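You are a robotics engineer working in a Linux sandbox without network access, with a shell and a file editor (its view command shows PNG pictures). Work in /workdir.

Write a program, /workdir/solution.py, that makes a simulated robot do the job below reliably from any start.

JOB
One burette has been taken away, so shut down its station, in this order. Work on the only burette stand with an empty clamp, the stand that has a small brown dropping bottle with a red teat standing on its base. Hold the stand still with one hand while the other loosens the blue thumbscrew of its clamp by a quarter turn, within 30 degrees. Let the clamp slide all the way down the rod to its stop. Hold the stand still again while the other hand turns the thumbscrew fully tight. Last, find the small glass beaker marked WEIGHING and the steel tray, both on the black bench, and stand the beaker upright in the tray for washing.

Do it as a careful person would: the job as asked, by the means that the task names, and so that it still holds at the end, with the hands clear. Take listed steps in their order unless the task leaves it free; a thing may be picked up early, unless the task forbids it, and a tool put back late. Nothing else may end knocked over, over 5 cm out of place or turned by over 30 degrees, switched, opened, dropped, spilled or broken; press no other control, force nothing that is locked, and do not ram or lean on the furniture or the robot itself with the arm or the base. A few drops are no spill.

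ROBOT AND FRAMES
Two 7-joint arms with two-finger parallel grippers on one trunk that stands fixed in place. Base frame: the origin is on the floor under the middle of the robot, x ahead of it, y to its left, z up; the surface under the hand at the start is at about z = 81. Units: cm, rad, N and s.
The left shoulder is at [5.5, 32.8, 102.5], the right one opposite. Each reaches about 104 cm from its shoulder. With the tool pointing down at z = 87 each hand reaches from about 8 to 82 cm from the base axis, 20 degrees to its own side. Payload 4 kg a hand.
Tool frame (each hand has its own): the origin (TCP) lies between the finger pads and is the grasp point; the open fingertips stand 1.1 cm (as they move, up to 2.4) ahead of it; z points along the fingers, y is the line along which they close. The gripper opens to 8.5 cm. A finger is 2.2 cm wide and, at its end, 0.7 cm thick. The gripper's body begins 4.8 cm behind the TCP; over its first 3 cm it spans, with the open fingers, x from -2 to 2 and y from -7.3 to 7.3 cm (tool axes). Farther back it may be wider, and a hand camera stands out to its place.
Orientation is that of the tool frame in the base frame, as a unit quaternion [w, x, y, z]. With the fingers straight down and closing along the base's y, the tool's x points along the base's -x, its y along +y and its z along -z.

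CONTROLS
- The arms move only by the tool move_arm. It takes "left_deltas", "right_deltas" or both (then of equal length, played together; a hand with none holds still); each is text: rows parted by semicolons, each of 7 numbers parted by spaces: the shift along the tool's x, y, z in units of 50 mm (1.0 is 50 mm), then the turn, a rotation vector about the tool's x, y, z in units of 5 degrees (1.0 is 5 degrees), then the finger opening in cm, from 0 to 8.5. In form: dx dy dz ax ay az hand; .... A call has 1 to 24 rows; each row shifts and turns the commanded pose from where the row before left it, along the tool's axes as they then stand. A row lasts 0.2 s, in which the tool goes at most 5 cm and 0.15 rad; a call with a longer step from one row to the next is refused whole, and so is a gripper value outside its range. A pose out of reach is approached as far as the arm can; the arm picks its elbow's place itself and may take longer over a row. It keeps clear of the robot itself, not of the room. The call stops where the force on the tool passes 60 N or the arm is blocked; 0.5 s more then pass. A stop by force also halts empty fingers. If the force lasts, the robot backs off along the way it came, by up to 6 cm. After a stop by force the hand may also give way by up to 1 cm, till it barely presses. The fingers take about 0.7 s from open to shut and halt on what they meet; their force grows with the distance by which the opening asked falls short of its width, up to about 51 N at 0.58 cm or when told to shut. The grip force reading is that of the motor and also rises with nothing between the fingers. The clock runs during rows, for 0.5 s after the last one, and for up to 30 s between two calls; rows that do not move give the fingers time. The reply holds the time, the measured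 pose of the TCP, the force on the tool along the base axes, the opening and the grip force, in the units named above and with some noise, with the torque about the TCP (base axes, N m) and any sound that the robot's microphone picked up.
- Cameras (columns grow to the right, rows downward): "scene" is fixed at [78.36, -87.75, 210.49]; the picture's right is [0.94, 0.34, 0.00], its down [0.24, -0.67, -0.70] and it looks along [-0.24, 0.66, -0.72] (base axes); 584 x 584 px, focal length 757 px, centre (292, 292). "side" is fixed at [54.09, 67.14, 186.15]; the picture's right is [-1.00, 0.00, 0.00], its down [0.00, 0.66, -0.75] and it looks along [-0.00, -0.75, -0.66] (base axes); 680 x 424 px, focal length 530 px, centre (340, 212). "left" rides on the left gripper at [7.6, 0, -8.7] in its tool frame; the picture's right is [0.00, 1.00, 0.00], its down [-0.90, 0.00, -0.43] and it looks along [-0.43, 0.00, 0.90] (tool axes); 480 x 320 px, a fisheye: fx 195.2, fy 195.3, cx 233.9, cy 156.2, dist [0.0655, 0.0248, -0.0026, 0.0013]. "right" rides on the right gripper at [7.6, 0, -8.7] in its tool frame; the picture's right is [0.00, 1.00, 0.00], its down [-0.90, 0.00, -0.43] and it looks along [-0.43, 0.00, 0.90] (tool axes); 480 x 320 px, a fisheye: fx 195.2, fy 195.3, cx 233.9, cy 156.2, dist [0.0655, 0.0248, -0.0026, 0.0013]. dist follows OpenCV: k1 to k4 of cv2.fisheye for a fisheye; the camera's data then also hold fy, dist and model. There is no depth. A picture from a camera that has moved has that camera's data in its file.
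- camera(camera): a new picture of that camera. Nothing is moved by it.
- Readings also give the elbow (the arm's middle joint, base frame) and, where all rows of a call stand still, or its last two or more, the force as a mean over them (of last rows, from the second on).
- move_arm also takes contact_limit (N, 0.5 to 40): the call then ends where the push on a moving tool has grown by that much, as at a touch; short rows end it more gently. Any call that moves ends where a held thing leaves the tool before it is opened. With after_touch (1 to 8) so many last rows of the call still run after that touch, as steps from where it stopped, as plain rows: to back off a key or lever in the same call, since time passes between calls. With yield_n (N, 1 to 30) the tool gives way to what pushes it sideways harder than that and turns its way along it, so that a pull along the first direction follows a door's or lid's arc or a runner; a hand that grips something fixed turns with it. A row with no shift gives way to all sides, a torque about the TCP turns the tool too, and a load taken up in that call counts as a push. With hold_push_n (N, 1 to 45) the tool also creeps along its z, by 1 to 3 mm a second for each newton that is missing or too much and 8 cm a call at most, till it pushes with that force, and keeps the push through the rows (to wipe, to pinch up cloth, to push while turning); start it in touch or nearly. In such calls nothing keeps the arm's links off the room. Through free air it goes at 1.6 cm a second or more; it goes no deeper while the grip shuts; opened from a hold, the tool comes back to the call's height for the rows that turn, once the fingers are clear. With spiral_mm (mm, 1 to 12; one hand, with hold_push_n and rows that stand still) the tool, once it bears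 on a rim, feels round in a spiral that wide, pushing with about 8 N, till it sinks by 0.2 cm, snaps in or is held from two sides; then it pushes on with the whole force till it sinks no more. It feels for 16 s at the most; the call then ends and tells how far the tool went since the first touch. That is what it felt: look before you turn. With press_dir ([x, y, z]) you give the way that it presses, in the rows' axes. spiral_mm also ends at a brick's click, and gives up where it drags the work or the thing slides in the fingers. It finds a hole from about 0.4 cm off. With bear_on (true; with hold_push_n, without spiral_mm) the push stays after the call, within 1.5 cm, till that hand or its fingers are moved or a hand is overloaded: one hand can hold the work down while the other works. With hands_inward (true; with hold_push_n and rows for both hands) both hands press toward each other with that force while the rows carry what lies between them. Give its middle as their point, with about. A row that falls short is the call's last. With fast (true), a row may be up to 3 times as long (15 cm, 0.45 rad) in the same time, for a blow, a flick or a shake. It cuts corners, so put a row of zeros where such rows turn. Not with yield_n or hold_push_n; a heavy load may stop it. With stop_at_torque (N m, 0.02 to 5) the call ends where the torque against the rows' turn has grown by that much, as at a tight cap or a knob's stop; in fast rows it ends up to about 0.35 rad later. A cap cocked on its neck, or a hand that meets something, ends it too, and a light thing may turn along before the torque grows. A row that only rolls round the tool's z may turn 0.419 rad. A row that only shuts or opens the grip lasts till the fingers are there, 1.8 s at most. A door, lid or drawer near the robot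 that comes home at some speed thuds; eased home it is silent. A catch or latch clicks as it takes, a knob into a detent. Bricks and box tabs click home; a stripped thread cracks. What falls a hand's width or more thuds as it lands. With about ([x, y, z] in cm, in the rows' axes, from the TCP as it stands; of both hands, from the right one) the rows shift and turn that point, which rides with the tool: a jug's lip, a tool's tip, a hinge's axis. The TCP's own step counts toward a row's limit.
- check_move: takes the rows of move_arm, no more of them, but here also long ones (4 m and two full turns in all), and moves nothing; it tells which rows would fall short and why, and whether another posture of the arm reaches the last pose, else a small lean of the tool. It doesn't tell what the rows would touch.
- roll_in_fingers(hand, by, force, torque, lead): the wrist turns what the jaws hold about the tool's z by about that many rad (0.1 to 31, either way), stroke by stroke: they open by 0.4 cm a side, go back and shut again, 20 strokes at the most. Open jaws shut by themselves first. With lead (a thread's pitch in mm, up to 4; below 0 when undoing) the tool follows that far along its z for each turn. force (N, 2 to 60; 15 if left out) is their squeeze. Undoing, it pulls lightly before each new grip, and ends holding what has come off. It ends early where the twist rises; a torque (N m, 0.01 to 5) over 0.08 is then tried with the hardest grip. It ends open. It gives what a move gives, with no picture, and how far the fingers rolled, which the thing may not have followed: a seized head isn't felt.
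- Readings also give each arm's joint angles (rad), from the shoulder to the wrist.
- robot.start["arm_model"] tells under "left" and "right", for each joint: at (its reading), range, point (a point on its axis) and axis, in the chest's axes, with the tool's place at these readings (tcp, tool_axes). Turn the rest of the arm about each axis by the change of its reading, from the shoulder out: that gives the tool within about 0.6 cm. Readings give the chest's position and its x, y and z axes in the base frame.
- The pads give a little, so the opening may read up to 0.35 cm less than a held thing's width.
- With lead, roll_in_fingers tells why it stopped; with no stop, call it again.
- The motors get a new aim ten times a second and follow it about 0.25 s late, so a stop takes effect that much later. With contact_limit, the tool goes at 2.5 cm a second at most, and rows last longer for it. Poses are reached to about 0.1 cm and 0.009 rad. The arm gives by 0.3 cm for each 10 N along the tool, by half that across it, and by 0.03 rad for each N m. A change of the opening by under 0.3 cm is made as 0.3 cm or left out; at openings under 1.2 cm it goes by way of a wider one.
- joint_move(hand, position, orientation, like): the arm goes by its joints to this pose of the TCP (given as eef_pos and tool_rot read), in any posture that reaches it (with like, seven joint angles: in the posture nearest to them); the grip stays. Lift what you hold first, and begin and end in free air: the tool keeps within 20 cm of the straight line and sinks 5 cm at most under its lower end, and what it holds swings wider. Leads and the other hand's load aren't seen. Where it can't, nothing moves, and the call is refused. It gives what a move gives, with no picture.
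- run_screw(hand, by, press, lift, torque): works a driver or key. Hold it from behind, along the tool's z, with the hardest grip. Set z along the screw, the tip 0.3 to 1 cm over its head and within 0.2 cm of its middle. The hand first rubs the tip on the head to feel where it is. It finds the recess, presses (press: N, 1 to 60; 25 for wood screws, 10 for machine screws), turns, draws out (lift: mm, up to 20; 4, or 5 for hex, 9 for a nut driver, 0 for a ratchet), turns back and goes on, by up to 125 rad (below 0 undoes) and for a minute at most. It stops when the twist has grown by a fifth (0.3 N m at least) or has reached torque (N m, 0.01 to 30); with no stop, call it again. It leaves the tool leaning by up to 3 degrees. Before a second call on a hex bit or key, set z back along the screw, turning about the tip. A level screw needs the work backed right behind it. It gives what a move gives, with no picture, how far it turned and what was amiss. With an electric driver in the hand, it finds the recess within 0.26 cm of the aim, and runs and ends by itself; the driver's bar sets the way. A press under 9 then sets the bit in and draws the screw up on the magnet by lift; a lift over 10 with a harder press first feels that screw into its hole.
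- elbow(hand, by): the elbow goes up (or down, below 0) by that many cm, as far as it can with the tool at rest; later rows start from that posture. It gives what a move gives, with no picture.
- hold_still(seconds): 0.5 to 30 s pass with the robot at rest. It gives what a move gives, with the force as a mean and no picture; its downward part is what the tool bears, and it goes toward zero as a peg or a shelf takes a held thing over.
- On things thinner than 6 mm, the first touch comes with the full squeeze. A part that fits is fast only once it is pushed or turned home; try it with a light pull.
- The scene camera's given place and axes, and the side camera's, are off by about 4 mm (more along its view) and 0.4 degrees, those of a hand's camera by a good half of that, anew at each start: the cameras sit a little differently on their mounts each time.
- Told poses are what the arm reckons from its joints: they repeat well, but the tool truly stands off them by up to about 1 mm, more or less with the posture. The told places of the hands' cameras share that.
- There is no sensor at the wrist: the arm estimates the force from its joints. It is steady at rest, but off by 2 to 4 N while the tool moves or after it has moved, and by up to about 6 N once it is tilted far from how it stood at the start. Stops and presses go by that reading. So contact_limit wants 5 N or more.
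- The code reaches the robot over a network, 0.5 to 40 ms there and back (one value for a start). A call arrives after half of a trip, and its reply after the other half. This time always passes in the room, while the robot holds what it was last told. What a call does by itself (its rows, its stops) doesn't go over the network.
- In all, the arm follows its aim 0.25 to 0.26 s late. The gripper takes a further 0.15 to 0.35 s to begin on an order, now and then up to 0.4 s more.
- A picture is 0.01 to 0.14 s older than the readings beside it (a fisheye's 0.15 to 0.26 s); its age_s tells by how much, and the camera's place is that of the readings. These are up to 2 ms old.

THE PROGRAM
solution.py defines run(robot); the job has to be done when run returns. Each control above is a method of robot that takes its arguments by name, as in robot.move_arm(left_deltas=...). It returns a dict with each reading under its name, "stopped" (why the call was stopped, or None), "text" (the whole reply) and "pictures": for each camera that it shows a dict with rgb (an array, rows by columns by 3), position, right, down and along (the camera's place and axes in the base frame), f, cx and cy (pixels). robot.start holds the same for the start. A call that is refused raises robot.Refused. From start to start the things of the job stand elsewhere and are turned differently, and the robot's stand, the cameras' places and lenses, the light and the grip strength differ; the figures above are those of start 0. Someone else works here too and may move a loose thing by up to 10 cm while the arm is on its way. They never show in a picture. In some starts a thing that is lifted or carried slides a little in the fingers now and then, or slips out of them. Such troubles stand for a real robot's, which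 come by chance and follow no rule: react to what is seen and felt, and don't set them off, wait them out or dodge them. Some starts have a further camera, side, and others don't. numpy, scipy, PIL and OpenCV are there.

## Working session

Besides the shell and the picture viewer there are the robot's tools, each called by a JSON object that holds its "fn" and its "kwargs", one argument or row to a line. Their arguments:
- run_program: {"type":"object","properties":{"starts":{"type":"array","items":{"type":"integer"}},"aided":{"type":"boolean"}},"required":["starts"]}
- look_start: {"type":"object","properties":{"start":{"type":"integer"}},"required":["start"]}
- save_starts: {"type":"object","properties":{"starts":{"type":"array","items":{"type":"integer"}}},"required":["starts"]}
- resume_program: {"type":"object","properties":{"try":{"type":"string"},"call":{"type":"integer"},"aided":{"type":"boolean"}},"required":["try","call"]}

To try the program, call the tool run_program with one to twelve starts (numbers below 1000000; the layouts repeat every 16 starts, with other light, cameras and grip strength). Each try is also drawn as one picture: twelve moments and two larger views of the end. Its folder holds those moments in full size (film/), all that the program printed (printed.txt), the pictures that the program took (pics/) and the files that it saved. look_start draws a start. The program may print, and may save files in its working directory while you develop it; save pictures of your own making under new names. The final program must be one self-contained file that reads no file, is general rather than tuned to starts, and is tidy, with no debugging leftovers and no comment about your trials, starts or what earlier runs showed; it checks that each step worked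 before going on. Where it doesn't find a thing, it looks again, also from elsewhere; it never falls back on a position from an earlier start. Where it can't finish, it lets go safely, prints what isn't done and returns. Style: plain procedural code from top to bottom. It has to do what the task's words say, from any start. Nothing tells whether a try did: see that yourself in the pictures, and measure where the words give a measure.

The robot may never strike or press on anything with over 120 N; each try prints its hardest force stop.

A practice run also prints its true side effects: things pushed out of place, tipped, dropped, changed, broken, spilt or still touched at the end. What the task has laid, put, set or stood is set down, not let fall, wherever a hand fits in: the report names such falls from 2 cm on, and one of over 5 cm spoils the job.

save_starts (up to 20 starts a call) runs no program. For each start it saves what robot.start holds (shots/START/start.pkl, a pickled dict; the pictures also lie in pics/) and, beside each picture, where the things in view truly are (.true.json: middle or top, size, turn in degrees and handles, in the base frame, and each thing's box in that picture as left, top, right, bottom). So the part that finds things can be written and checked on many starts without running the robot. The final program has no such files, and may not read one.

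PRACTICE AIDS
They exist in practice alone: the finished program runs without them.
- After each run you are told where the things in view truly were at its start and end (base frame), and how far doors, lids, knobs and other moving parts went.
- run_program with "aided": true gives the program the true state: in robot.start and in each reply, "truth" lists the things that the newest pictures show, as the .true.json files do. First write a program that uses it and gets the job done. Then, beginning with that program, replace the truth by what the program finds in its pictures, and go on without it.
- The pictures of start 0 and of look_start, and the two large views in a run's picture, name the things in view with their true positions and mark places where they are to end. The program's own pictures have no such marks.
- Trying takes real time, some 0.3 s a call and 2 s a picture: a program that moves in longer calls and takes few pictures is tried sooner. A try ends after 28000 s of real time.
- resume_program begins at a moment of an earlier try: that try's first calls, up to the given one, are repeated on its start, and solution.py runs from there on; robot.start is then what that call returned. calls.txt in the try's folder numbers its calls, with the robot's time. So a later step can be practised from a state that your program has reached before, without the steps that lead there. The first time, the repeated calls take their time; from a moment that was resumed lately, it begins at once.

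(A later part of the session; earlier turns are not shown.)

```bash
cd /workdir && wc main.py dbg.py && cat main.py
```

```text
  689  4004 30320 main.py
   39   299  2222 dbg.py
  728  4303 32542 total
"""Shuts down the burette stand that carries the dropping bottle, then stands the weighing beaker in the tray.

The right hand holds the stand's rod; the left hand turns the thumbscrew and carries the beaker.
Everything is located with the two hand cameras. Lengths are in cm and angles in degrees.
"""
import cv2
import numpy as np
from scipy.spatial.transform import Rotation

UP = np.array([0.0, 0.0, 1.0])
OPEN = 8.5
CAMERA_PLACE = np.array([7.6, 0.0, -8.7])
CAMERA_AXES = np.array([[0.0, 1.0, 0.0], [-0.903, 0.0, -0.43], [-0.43, 0.0, 0.903]])
LEFT_SHOULDER = np.array([5.5, 32.8, 102.5])
WRIST_BEHIND = 31.0

BENCH = 81.0
BASE_TOP = BENCH + 1.8
ROD_RADIUS = 0.48
WING_AHEAD = 3.9
BEAKER_RADIUS = 2.4
BEAKER_HEIGHT = 5.6
BEAKER_GRIP = 3.1
TRAY_HALF = np.array([11.7, 8.7])
TRAY_RIM = BENCH + 4.2
TRAY_FLOOR = BENCH + 0.4


# ---------------------------------------------------------------- geometry

def unit(v):
    return v / np.linalg.norm(v, axis=-1, keepdims=True)


def heading(yaw):
    a = np.radians(yaw)
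    return np.stack([np.cos(a), np.sin(a), 0 * a], -1)


def turned(axis, angle):
    return Rotation.from_rotvec(np.radians(angle) * axis).as_matrix()


def aim(yaw, pitch):
    """Tool axes with the fingers along a heading, pitched down, and the camera on top."""
    level = np.array([[0.0, 0.0, 1.0], [0.0, -1.0, 0.0], [1.0, 0.0, 0.0]])
    return Rotation.from_euler('ZY', [yaw, pitch], degrees=True).as_matrix() @ level


def grid(*axes):
    return np.stack(np.meshgrid(*axes, indexing='ij'), -1).reshape(-1, len(axes))


def climb(score, guess, spans):
    """Coarse-to-fine grid search for the parameters with the highest score."""
    best = np.array(guess, float)
    for shrink in (1, 2, 4, 8):
        tries = best + grid(*[np.linspace(-s, s, 5) / shrink for s in spans])
        scores = score(tries)
        best = tries[np.argmax(scores)]
    return best, scores.max()


# ---------------------------------------------------------------- pictures

def prepare(picture):
    """Adds white-balanced maps of brightness, blue and red to a picture."""
    view = dict(picture)
    rgb = cv2.GaussianBlur(np.asarray(picture['rgb'], np.float32), (0, 0), 0.7)
    light = rgb.sum(2)
    low, high = np.percentile(light, [70, 97])
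    r, g, b = cv2.split(rgb / np.median(rgb[(light >= low) & (light <= high)], 0))
    view['log'] = np.log(light + 36)
    view['grey'] = (r + g + b) / 3
    view['blue'] = np.minimum(g - r, b - g) / (b + 0.25)
    view['red'] = (np.minimum(r - g, r - b) - abs(g - b)) / (r + 0.25)
    view['axes'] = np.array([picture['right'], picture['down'], picture['along']], float)
    view['position'] = np.array(picture['position'], float)
    return view


def distort(view, angle):
    return angle * np.polyval([*view['dist'][::-1], 1], angle ** 2)


def project(view, points):
    """Pixel columns and rows of points, and whether they are in sight past the open fingers."""
    x, y, z = np.moveaxis((points - view['position']) @ view['axes'].T, -1, 0)
    off = np.hypot(x, y) + 1e-9
    angle = np.arctan2(off, z)
    scale = distort(view, angle) / off
    u, v = x * scale, y * scale
    column, row = view['cx'] + view['f'] * u, view['cy'] + view['fy'] * v
    seen = (angle < 1.05) & (row > 1) & ((v < 0.14) | ((abs(u) < 0.33) & (v < 0.52)))
    return column, row, seen


def rays(view, columns, rows):
    u, v = (columns - view['cx']) / view['f'], (rows - view['cy']) / view['fy']
    off = np.hypot(u, v) + 1e-9
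    angles = np.linspace(0, 1.4, 500)
    angle = np.interp(off, distort(view, angles), angles)
    return np.stack([u / off * np.sin(angle), v / off * np.sin(angle), np.cos(angle)], -1) @ view['axes']


def sample(view, layer, points, masked=True):
    """A map's values at points in the room; NaN where they are out of sight."""
    column, row, seen = project(view, points)
    count = column.size
    pixels = np.zeros((2, count + -count % 1024), np.float32)
    pixels[:, :count] = column.ravel(), row.ravel()
    values = cv2.remap(view[layer], *pixels.reshape(2, -1, 1024), cv2.INTER_LINEAR)
    values = values.ravel()[:count].reshape(seen.shape)
    return np.where(seen, values, np.nan) if masked else values


def in_two_views(views, layer, points):
    """The value that at least two views reach at each point."""
    return np.sort(np.nan_to_num([sample(v, layer, points) for v in views]), 0)[-2]


def mount_error(views):
    """How far a hand's camera sits from its told place (camera axes), from the edges of the open pads."""
    edges = []
    for s in (1, -1):
        edges += [[1.2, s * 4.25, z, 0, s, 0] for z in np.linspace(-2.45, 0.6, 8)]
        edges += [[1.2, s * y, -2.65, 0, 0, 1] for y in np.linspace(4.4, 4.85, 4)]
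        edges += [[-1.0, s * 4.25, z, 0, -s, 0] for z in np.linspace(-1, 0.6, 4)]
        edges += [[x, s * 4.25, 1.1, 0, -s, 0] for x in np.linspace(-0.6, 0.8, 4)]
    places, lighter = np.hsplit(np.array(edges), 2)
    places, lighter = (places - CAMERA_PLACE) @ CAMERA_AXES.T, 0.07 * lighter @ CAMERA_AXES.T

    def score(errors):
        sides = [[sample(v, 'log', v['position'] + (places - errors[:, None] + step) @ v['axes'], False)
                  for v in views] for step in (lighter, -lighter)]
        return np.mean(np.subtract(*sides), (0, 2))

    tries = grid(np.arange(-0.6, 0.61, 0.1), np.arange(-0.6, 0.61, 0.1), np.arange(-1.2, 1.21, 0.15))
    error, clarity = climb(score, tries[np.argmax(score(tries))], [0.1, 0.1, 0.15])
    return error if clarity > 0.2 else np.zeros(3)


# ---------------------------------------------------------------- finding the stand and its thumbscrew

def find_teat(views):
    """The red teat of a dark bottle that stands on a light base, or None."""
    points = grid(np.arange(50, 100, 0.5), np.arange(-45, 55, 0.5), BASE_TOP + np.arange(6, 14, 0.5))
    red = in_two_views(views, 'red', points)
    reddest = np.argsort(-red)[:400]
    around = 4 * heading(np.arange(0, 360, 30))
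    for teat in points[reddest[red[reddest] > 0.12]]:
        base = np.array([sample(v, 'grey', [*teat[:2], BASE_TOP] + around) for v in views])
        body = np.array([sample(v, 'grey', teat - np.outer([3, 3.5, 4], UP)) for v in views])
        if (base > 0.55).sum() > (base < 0.55).sum() and (body < 0.4).sum() > (body > 0.4).sum():
            return teat
    return None


def rod_at(rod, z):
    """Points on a rod that is given by its foot's x and y and their change with height."""
    rise = np.asarray(z, float) - BASE_TOP
    x, y, dx, dy = np.moveaxis(rod, -1, 0)
    return np.stack(np.broadcast_arrays(x + dx * rise, y + dy * rise, BASE_TOP + rise), -1)


def flanks(view, points):
    """How clearly both edges of an upright rod show at these points."""
    sight = points - view['position']
    side = unit(np.cross(sight, UP))
    blur = np.linalg.norm(sight, axis=-1, keepdims=True) * 1.2 / view['f']
    steps = [abs(sample(view, 'log', points + s * (ROD_RADIUS + blur))
                 - sample(view, 'log', points + s * (ROD_RADIUS - blur))) for s in (side, -side)]
    return np.nan_to_num(np.sqrt(np.minimum(steps, 0.8).prod(0)))


def fit_rod(views, rod, length):
    """Sights the rod near the guess in each view and intersects the sightings. None if the last view lacks it."""
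    rise = np.arange(1.5, length, 0.7)
    line = rod_at(rod, BASE_TOP + rise)
    shifts = grid(*[np.arange(-1.4, 1.41, 0.07)] * 2) @ [1 - rise / length, rise / length]
    trust = np.array([0.05, 0.05, 1, 1])
    equations, targets, clear = [np.diag(trust)], [trust * rod], []
    for view in views:
        side = unit(np.cross(line - view['position'], UP))
        tries = line + shifts[..., None] * side
        scores = flanks(view, tries)
        best = np.argmax(scores.sum(1))
        clear.append(scores[best].sum() > 8)
        if clear[-1]:
            weight = scores[best] * 25 / np.linalg.norm(line - view['position'], axis=1)
            equations.append(np.hstack([side[:, :2], side[:, :2] * rise[:, None]]) * weight[:, None])
            targets.append((side * tries[best]).sum(1) * weight)
    if not clear[-1] or sum(clear) < 2:
        return None
    return np.linalg.lstsq(np.vstack(equations), np.concatenate(targets), rcond=None)[0]


def find_rod(views, teat):
    """The rod that rises from the base on which the bottle stands, or None."""
    offsets = np.arange(-13, 13, 0.25)
    feet = teat[:2] + grid(offsets, offsets)
    feet = feet[np.linalg.norm(feet - teat[:2], axis=1) > 2.5]
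    rods = np.hstack([feet, 0 * feet])
    points = rod_at(rods[:, None], BASE_TOP + np.arange(1.5, 22, 1.5))
    scores = np.prod([flanks(v, points).mean(1) + 0.05 for v in views], 0)
    return fit_rod(views, rods[np.argmax(scores)], 30)


def find_heading(views, rod):
    """The heading from the stand's front to its back, from the front edge of its light base, or None."""
    def score(tries):
        ahead = heading(tries[:, :1])
        along = np.cross(UP, ahead) * np.arange(-10, 10.1, 0.5)[:, None]
        edge = [*rod[:2], BENCH + 0.4] - tries[:, 1:, None] * ahead + along
        steps = [sample(v, 'grey', edge + 0.4 * ahead) - sample(v, 'grey', edge - 0.4 * ahead) for v in views]
        return np.nan_to_num(steps).mean((0, 2))

    tries = grid(np.arange(-40, 41, 1.5), np.arange(3, 14, 0.3))
    (yaw, _), clarity = climb(score, tries[np.argmax(score(tries))], [1.5, 0.3])
    return yaw if clarity > 0.2 else None


def find_wing(views, stand):
    """Roughly where the thumbscrew's blue wing stands in front of the rod, or None."""
    ahead = heading(stand['yaw'])
    tries = grid(np.arange(-2, 2.1, 0.25), np.arange(-1.5, 1.6, 0.25), BASE_TOP + np.arange(2, 62, 0.25))
    points = rod_at(stand['rod'], tries[:, 2]) + (tries[:, :2] - [WING_AHEAD, 0]) @ [ahead, np.cross(UP, ahead)]
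    blue = in_two_views(views, 'blue', points)
    if blue.max() < 0.1:
        return None
    near = np.linalg.norm(points - points[np.argmax(blue)], axis=1) < 2.5
    return points[near & (blue > 0.6 * blue.max())].mean(0)


def wing_rays(view, guess):
    """Lines of sight to the blue patch nearest to the guess, if it has the wing's size; else None."""
    column, row, _ = project(view, guess)
    scale = view['f'] / np.linalg.norm(guess - view['position'])
    rows, columns = np.indices(view['blue'].shape)
    away = np.hypot(columns - column, rows - row) / scale
    if away.min() > 0.5:
        return None
    blue = view['blue'] > max(0.05, np.percentile(view['blue'][away < 1.3], 90) / 2)
    if not blue[away < 1].any():
        return None
    labels = cv2.connectedComponents(np.uint8(blue))[1]
    patch = labels == labels.ravel()[np.argmin(np.where(blue, away, np.inf))]
    if not 0.8 < patch.sum() / scale ** 2 < 4.5 or away[patch].max() > 2.8:
        return None
    return rays(view, columns[patch], rows[patch])


def wing_angle(sights, yaw):
    """How far the wing is turned clockwise from upright, between -135 and 45."""
    ahead = heading(yaw)
    face = sights / (sights @ ahead)[:, None] @ np.array([UP, np.cross(ahead, UP)]).T
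    (a, b), (_, c) = np.cov(face.T)
    return (np.degrees(np.arctan2(2 * b, a - c)) / 2 + 135) % 180 - 135


def locate_wing(views, guess, yaw):
    """The wing's middle and angle from close views, or None."""
    equations, targets, angles = [], [], []
    for view in views:
        sights = wing_rays(view, guess)
        if sights is not None:
            sight = unit(sights.mean(0))
            equations.append(np.eye(3) - np.outer(sight, sight))
            targets.append(equations[-1] @ view['position'])
< truncated lines 295-376 >
...d + '_deltas': '; '.join(rows[first:first + 24])}, **limits))
        if rig['stopped']:
            break
    return rig['stopped']


def line_to(rig, hand, place, axes, step):
    p, r = pose(rig, hand)
    turn = Rotation.from_matrix(r.T @ axes).as_rotvec()
    count = int(max(np.linalg.norm(place - p) / step, np.linalg.norm(turn) / 0.13)) + 1
    return [(p + (place - p) * t, r @ Rotation.from_rotvec(turn * t).as_matrix())
            for t in np.linspace(0, 1, count + 1)]


def move(rig, hand, place, axes, opening=None, step=4.0):
    """A straight move that has to arrive; it ends with the arm at rest."""
    if opening is not None:
        rig['asked'][hand] = opening
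    place = np.array(place, float)
    stopped = play(rig, hand, line_to(rig, hand, place, axes, step) + [(place, axes)] * 2)
    p, r = pose(rig, hand)
    if stopped or np.linalg.norm(p - place) > 1 or Rotation.from_matrix(r.T @ axes).magnitude() > 0.08:
        raise RuntimeError('the %s hand did not get to %s' % (hand, place.round()))


def feel_to(rig, hand, place, axes, step):
    """A slow straight move that ends at a touch. Returns whether it was stopped."""
    return bool(play(rig, hand, line_to(rig, hand, place, axes, step), contact_limit=7))


def grip(rig, hand, opening):
    rig['asked'][hand] = opening
    play(rig, hand, [pose(rig, hand)] * 2)
    return rig[hand + '_grip_width']


def let_go(rig, hand, opening, back):
    grip(rig, hand, opening)
    p, r = pose(rig, hand)
    move(rig, hand, p - back * r[:, 2], r, step=2.5)


def look(rig, hand):
    """A picture from a hand's camera, with the camera's place corrected by how it sees its own fingers."""
    view = prepare(rig['robot'].camera(camera=hand)['pictures'][hand])
    if rig[hand + '_grip_width'] > OPEN - 0.15 and len(rig['pad views'][hand]) < 4:
        rig['pad views'][hand].append(dict(view))
        rig['mount'][hand] = mount_error(rig['pad views'][hand])
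    view['position'] = view['position'] + rig['mount'][hand] @ view['axes']
    return view


def look_from(rig, hand, place, axes):
    move(rig, hand, place, axes, OPEN)
    return look(rig, hand)


def get_ready(rig, hand, place, axes, posture):
    """Brings an arm into the elbow-up posture in which its wrist can point ahead and roll."""
    x, y, z, w = Rotation.from_matrix(axes).as_quat().tolist()
    for shift in ([0, 0, 0], [0, 0, 3], [-3, 0, 3], [2, 0, 6]):
        try:
            rig.update(rig['robot'].joint_move(hand=hand, position=np.add(place, shift, dtype=float).tolist(),
                                               orientation=[w, x, y, z], like=posture))
        except rig['robot'].Refused:
            continue
        move(rig, hand, *pose(rig, hand))
        return
    raise RuntimeError('the %s arm found no way to its working posture' % hand)


# ---------------------------------------------------------------- the stand

def survey_stand(rig):
    """Finds the stand by the dropping bottle on its base, then the thumbscrew on its rod."""
    get_ready(rig, 'left', [42, 8, 112], aim(-25, 25), [0.6, 0.2, -0.4, 2.2, -1.0, -0.7, 0.8])
    views = [look(rig, 'left')]
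    get_ready(rig, 'right', [45, -16, 116], aim(20, 28), [0.3, 0.3, -0.6, 2.2, -0.8, -0.7, 0.8])
    views.append(look(rig, 'right'))
    for place, yaw in (([50, 18, 110], -5), ([51, 7, 108], 0), ([52, 26, 112], -15), ([47, 3, 112], -30)):
        views.append(look_from(rig, 'left', place, aim(yaw, 20)))
        teat = find_teat(views)
        rod = None if teat is None else find_rod(views, teat)
        yaw = None if rod is None else find_heading(views, rod)
        if yaw is not None:
            break
    else:
        raise RuntimeError('no stand with a dropping bottle on its base was found')
    stand = {'rod': rod, 'yaw': yaw, 'views': views}

    upper = []
    for side, height in ((6, 130), (-7, 130), (1, 122), (-5, 116)):
        place = rod_at(stand['rod'], height) + turned(UP, yaw) @ [-17, side, 0]
        upper.append(look_from(rig, 'left', place, aim(yaw - 2 - side, 0)))
        rod = fit_rod(views + upper, stand['rod'], 58) if len(upper) > 1 else None
        wing = None if rod is None else find_wing(upper, dict(stand, rod=rod))
        if wing is not None:
            return dict(stand, rod=rod, views=views + upper, wing=wing)
    raise RuntimeError('no blue thumbscrew was found on the stand')


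def hold_stand(rig, stand, height):
    """The right hand takes the rod, coming in at a slant so that the left has room."""
    axes = aim(stand['yaw'] + 40, 0)
    for back in (11, 14, 9):
        view = look_from(rig, 'right', rod_at(stand['rod'], height) - back * axes[:, 2], axes)
        rod = fit_rod(stand['views'] + [view], stand['rod'], 58)
        if rod is None:
            continue
        spot = rod_at(rod, height)
        move(rig, 'right', spot - 4 * axes[:, 2], axes, 5)
        move(rig, 'right', spot, axes, step=1.5)
        if 0.6 < grip(rig, 'right', 0) < 1.4:
            return
        let_go(rig, 'right', 5, 10)
    raise RuntimeError('the right hand could not take hold of the rod')


def sight_wing(rig, stand, stations):
    """Looks at the wing from near by until two views agree. Stations are tool axes and a distance."""
    views = []
    for axes, back in stations:
        views.append(look_from(rig, 'left', stand['wing'] - back * axes[:, 2], axes))
        found = locate_wing(views[-3:], stand['wing'], stand['yaw'])
        if found is not None:
            stand['wing'], angle = found
            return angle
    raise RuntimeError('the thumbscrew was lost from sight')


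def take_wing(rig, middle, axes):
    """Pinches the wing with the front of the left pads. Returns the grip's width, or None with the hand clear."""
    move(rig, 'left', middle - 4.5 * axes[:, 2], axes, 3)
    if not feel_to(rig, 'left', middle - 1.0 * axes[:, 2], axes, 0.5):
        width = grip(rig, 'left', 0)
        if 0.7 < width < 1.6:
            return width
    let_go(rig, 'left', 3, 5)
    return None


def turn_wing(rig, stand, middle, angle, step, **limits):
    """Turns the held wing clockwise about the screw's axis. Returns how far the hand went."""
    if not 0.6 < rig['right_grip_width'] < 1.4:
        raise RuntimeError('the right hand has lost the rod')
    axis = heading(stand['yaw'])
    p, r = pose(rig, 'left')
    turns = [turned(axis, a) for a in np.linspace(0, angle, int(abs(angle) / step) + 2)]
    play(rig, 'left', [(middle + t @ (p - middle), t @ r) for t in turns], **limits)
    return Rotation.from_matrix(pose(rig, 'left')[1] @ r.T).as_rotvec(degrees=True) @ axis


def loosen(rig, stand):
    """Undoes the thumbscrew by a quarter turn; the left hand keeps hold of it."""
    hold_stand(rig, stand, stand['wing'][2] - 24.5)
    axis, level = heading(stand['yaw']), aim(stand['yaw'], 0)
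    stations = [(turned(axis, roll) @ level, back) for roll, back in ((-90, 6), (0, 6), (-45, 8), (0, 9))]
    for _ in range(3):
        stand['tight'] = sight_wing(rig, stand, stations)
        width = take_wing(rig, stand['wing'], turned(axis, stand['tight']) @ level)
        if width is not None:
            went = turn_wing(rig, stand, stand['wing'], -90, 6)
            if abs(went + 90) > 10 or abs(rig['left_grip_width'] - width) > 0.25:
                raise RuntimeError('the thumbscrew did not follow the hand')
            return
    raise RuntimeError('the left hand could not take hold of the thumbscrew')


def let_clamp_slide(rig, stand):
    """Takes both hands out of the clamp's way and sees that it has come to rest at the foot of the rod."""
    let_go(rig, 'right', 5, 17)
    let_go(rig, 'left', 3, 8)
    p, r = pose(rig, 'right')
    move(rig, 'right', [*p[:2], BASE_TOP + 37], r, OPEN)
    yaw, views = stand['yaw'], []
    for side, height, pitch in ((4, 23, 20), (-4, 17, 25), (3, 19, 20), (-3, 20, 22)):
        place = rod_at(stand['rod'], BASE_TOP + height) + turned(UP, yaw) @ [-16.5, side, 0]
        views.append(look_from(rig, 'left', place, aim(yaw + 2 - 2 * side, pitch)))
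        wing = find_wing(views[-2:], stand) if len(views) > 1 else None
        if wing is not None and wing[2] < BASE_TOP + 11:
            stand['wing'] = wing
            return
    raise RuntimeError('the clamp was not seen at the foot of the rod')


def tighten(rig, stand):
    """Turns the thumbscrew back until it is felt to be tight, with the hand slanted up off the bench."""
    hold_stand(rig, stand, BASE_TOP + 37)
    axis, front, slant = heading(stand['yaw']), aim(stand['yaw'] + 10, 25), aim(stand['yaw'] + 30, 15)
    stations = [(front, 7), (turned(axis, -90) @ slant, 8), (turned(axis, -45) @ slant, 8), (front, 10)]
    for _ in range(3):
        angle = sight_wing(rig, stand, stations)
        middle = stand['wing'] - 0.12 * UP
        if take_wing(rig, middle, turned(axis, angle) @ slant) is None:
            continue
        left = stand['tight'] - angle
        if left > 30:
            left -= turn_wing(rig, stand, middle, left - 25, 6, stop_at_torque=1.0)
        for torque in (0.6, 0.8, 1.0):
            left -= turn_wing(rig, stand, middle, max(left, 0) + 20, 2.2, stop_at_torque=torque)
            if left < 8:
                break
        firm = bool(rig['stopped'])
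        let_go(rig, 'left', 3, 6)
        sights = wing_rays(look_from(rig, 'left', stand['wing'] - 7 * front[:, 2], front), stand['wing'])
        if firm and sights is not None and wing_angle(sights, stand['yaw']) > stand['tight'] - 10:
            let_go(rig, 'right', 5, 14)
            return
    raise RuntimeError('the thumbscrew could not be turned tight')


# ---------------------------------------------------------------- the beaker

def survey_bench(rig):
    """Looks down on the bench for the tray and the likeliest places of the beaker."""
    views = [look_from(rig, 'left', [41, y, 108], aim(0, 80)) for y in (-14, 5, 24)]
    tray, clarity = find_tray(views, [47, 0], [20, 50])
    return (tray if clarity > 0.25 else None), find_rims(views, [47, 3], [22, 50], 0.3, BENCH)


def grasp_axes(stand, foot):
    """Leans the hand away from the stand as far as the wrist's reach allows."""
    near = (stand['wing'] - foot) @ heading(stand['yaw']) < 8
    for pitch in (50 if near else 62, 75, 90):
        axes = aim(0, pitch)
        if np.linalg.norm(foot + 3 * UP - WRIST_BEHIND * axes[:, 2] - LEFT_SHOULDER) > 36:
            break
    return axes


def pick_up(rig, stand, foot):
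    """Closes in on the beaker, following it if it was moved, and grips it. Returns whether it is held."""
    for _ in range(4):
        axes = grasp_axes(stand, foot)
        view = look_from(rig, 'left', foot + BEAKER_GRIP * UP - 8 * axes[:, 2], axes)
        seen, clarity = find_rims([view], foot, [13, 13], 0.15, foot[2])[0]
        if clarity < 0.55:
            return False
        moved, foot = np.linalg.norm(seen - foot), seen
        if moved > 1.5:
            continue
        move(rig, 'left', foot + BEAKER_GRIP * UP - 6.5 * axes[:, 2], axes)
        if not feel_to(rig, 'left', foot + BEAKER_GRIP * UP, axes, 0.5):
            if 4.0 < grip(rig, 'left', 0) < 5.0:
                return True
        let_go(rig, 'left', OPEN, 8)
    return False


def carry_to_tray(rig, tray):
    """Carries the held beaker just clear of the tray's rim and sets it down. Returns whether it got there."""
    p, r = pose(rig, 'left')
    height = TRAY_RIM + BEAKER_GRIP + 1.5
    axes = turned(UP, -45) @ r
    try:
        move(rig, 'left', [*p[:2], height], r, step=1.5)
        for _ in range(3):
            move(rig, 'left', [*tray[:2], height], axes, step=2.5)
            seen, clarity = find_tray([look(rig, 'right')], tray, [12, 12])
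            rig.setdefault('log', []).append((seen, clarity))
            if clarity < 0.25 or np.linalg.norm(seen[:2] - tray[:2]) < 1.5:
                break
            tray = seen
    except RuntimeError:
        if rig['left_grip_width'] > 4.0:
            raise
    if rig['left_grip_width'] < 4.0:
        return False
    return set_down(rig)


def set_down(rig):
    """Lowers the held beaker until it touches. Returns whether it then stands on something, still held."""
    p, r = pose(rig, 'left')
    feel_to(rig, 'left', np.array([*p[:2], TRAY_FLOOR + BEAKER_GRIP + 2.5]), r, 0.5)
    touched = feel_to(rig, 'left', np.array([*p[:2], BENCH + BEAKER_GRIP - 0.4]), r, 0.15)
    return touched and rig['left_grip_width'] > 4.0


def beaker_in_tray(rig, tray):
    """Looks into the tray from a few sides for the rim of the upright beaker."""
    for yaw, pitch in ((-45, 62), (-10, 62), (-45, 80)):
        axes = aim(yaw, pitch)
        view = look_from(rig, 'left', [*tray[:2], TRAY_FLOOR + BEAKER_GRIP] - 13 * axes[:, 2], axes)
        seen, clarity = find_tray([view], tray, [12, 12])
        tray = seen if clarity > 0.25 else tray
        foot, clarity = find_rims([view], tray, [8, 8], 0.15, TRAY_FLOOR)[0]
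        if clarity > 0.5 and on_tray_floor(tray, foot):
            return True
    return False


def stand_beaker_in_tray(rig, stand):
    move(rig, 'right', [46, -44, 126], aim(30, 30), OPEN)
    move(rig, 'left', [47, 3, 108], aim(-35, 25), OPEN)
    move(rig, 'left', [44, 5, 108], aim(-35, 80))
    for _ in range(4):
        tray, rims = survey_bench(rig)
        if tray is None:
            continue
        move(rig, 'right', [tray[0] - 2, tray[1] - 24, 118], aim(60, 45))
        if not any(pick_up(rig, stand, foot) for foot, clarity in rims if clarity > 0.2):
            continue
        carry_to_tray(rig, tray)
        let_go(rig, 'left', 7, 9)
        if beaker_in_tray(rig, tray):
            return
    raise RuntimeError('the beaker could not be stood in the tray')


# ---------------------------------------------------------------- the job

def withdraw(rig):
    """Opens each hand that grips something and backs it off."""
    for hand in ('right', 'left'):
        if rig['asked'][hand] < OPEN:
            try:
                let_go(rig, hand, min(OPEN, rig[hand + '_grip_width'] + 2.5), 12)
            except (RuntimeError, rig['robot'].Refused):
                print('The %s hand could not back off.' % hand)


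def run(robot):
    rig = dict(robot.start, robot=robot)
    rig['asked'] = {'left': OPEN, 'right': OPEN}
    rig['pad views'] = {'left': [], 'right': []}
    rig['mount'] = {'left': np.zeros(3), 'right': np.zeros(3)}
    steps = [('loosen the thumbscrew', loosen), ('let the clamp slide down', let_clamp_slide),
             ('tighten the thumbscrew', tighten), ('stand the beaker in the tray', stand_beaker_in_tray)]
    try:
        stand = survey_stand(rig)
        while steps:
            steps[0][1](rig, stand)
            steps.pop(0)
    except (RuntimeError, robot.Refused) as trouble:
        withdraw(rig)
        print('Stopped: %s. Not done: %s.' % (trouble, ', '.join(name for name, _ in steps)))
        return
    print('The station is shut down and the beaker stands in the tray.')
```

```bash
cd /workdir && cat dbg.py && cat vm.py && ls runs && cat x1.py
```

```text
# ======== development logging
import pickle, functools, time as _time
np.set_printoptions(precision=2, suppress=True, linewidth=220)
_V = []; _T = {}
def _log(*a): open('log.txt', 'a').write(' '.join(str(v) for v in a) + '\n')
def _s(x):
    if isinstance(x, np.ndarray): return str(x) if x.size < 10 else 'arr%s' % (x.shape,)
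    if isinstance(x, (float, np.floating)): return '%.2f' % x
    if isinstance(x, dict): return '{}'
    if isinstance(x, (list, tuple)): return '(' + ', '.join(_s(v) for v in x) + ')'
    return str(x)
def _wrap(name):
    f = globals()[name]
    def g(*a, **k):
        r = f(*a, **k); _log('   ', name, '->', _s(r)); return r
    globals()[name] = g
for _n in 'mount_error find_teat fit_rod find_heading find_wing locate_wing wing_angle find_rims find_tray take_wing turn_wing pick_up carry_to_tray set_down beaker_in_tray'.split() + globals().get('_MORE', []):
    if _n in globals(): _wrap(_n)
_look, _play, _run = look, play, run
def look(rig, hand):
    class R:
        def camera(self, camera):
            c = rig['robot'].camera(camera=camera); self.c = c; return c
    r = R(); v = _look(dict(rig, robot=r), hand)
    for t in r.c.get('truth', []):
        if t['name'] in ('third stand thumbscrew', 'weighing beaker', 'steel tray') and 'top' not in t: _T[t['name']] = t
    _V.append(dict({k: v[k] for k in ('rgb', 'position', 'right', 'down', 'along', 'f', 'fy', 'cx', 'cy', 'dist')}, hand=hand, truth=dict(_T)))
    _log('PIC', len(_V) - 1, hand, [(t['centre'], t.get('now', t.get('tilt'))) for t in _T.values()])
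    return v
def play(rig, hand, poses, **limits):
    s = _play(rig, hand, poses, **limits)
    p, r = pose(rig, hand)
    _log('%s t=%.1f n=%d p=%s z=%s e=%s %.3f F=%s M=%s w=%.2f q=%s %s %s' % (hand[0], rig['time'], len(poses) - 1, p, r[:, 2], p - poses[-1][0], Rotation.from_matrix(r.T @ poses[-1][1]).magnitude(), rig[hand + '_contact_force'], rig[hand + '_moment'], rig[hand + '_grip_width'], np.round(rig[hand + '_joint angles'], 1), limits or '', str(s)[:110] if s else ''), [l for l in rig['text'].split('\n') if 'sound' in l or 'hear' in l] or '')
    return s
def run(robot):
    try: _run(robot)
    finally: pickle.dump(_V, open('views.pkl', 'wb'))
import sys,pickle,numpy as np,cv2,glob
# vm.py out scale cols run/idx[:crop]...
out,sc,cols=sys.argv[1],float(sys.argv[2]),int(sys.argv[3]); ims=[]; r=None
for t in sys.argv[4:]:
    if '/' in t: r,t=t.split('/')
    P=pickle.load(open(glob.glob('runs/%s*/views.pkl'%r)[0],'rb')); crop=None
    if ':' in t: t,c=t.split(':'); crop=[int(v) for v in c.split(',')]
    im=np.array(P[int(t)]['rgb'])[:,:,::-1].copy()
    if crop: im=im[crop[1]:crop[3],crop[0]:crop[2]]
    im=cv2.resize(im,None,fx=sc,fy=sc,interpolation=cv2.INTER_CUBIC); cv2.putText(im,r+' '+t,(3,14),0,.5,(0,255,255),1); ims.append(im)
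h=max(i.shape[0] for i in ims);w=max(i.shape[1] for i in ims)
M=np.zeros((h*((len(ims)+cols-1)//cols),w*cols,3),np.uint8)
for k,i in enumerate(ims): M[k//cols*h:k//cols*h+i.shape[0],k%cols*w:k%cols*w+i.shape[1]]=i
cv2.imwrite(out,M)
002_start0
003_start0
004_start0
005_start0
006_start0
007_start0
008_start17
008_start18
008_start19
008_start20
008_start28
008_start29
009_start21
010_start21
011_start21

def run(robot):
    rig = dict(robot.start, robot=robot); rig['asked'] = {'left': 0, 'right': 0}
    stand = {'yaw': 0.0}; m = np.array([72.8, 17.73, 134.41])
    def tr(s):
        print(s, [(t['centre'], t.get('now')) for t in robot.camera(camera='left')['truth'] if t['name'] == 'third stand thumbscrew'], rig['left_contact_force'], pose(rig, 'left')[0])
    for a in (20, -10, -8, -3, -3, -3, -4, -5):
        p, r = pose(rig, 'left'); m[2] = p[2]
        turn_wing(rig, stand, m, a, 3)
        for d in (-.4, .4):
            p, r = pose(rig, 'left')
            play(rig, 'left', [(p, r)] + [(p + d * UP, r)] * 4); tr(d)
```

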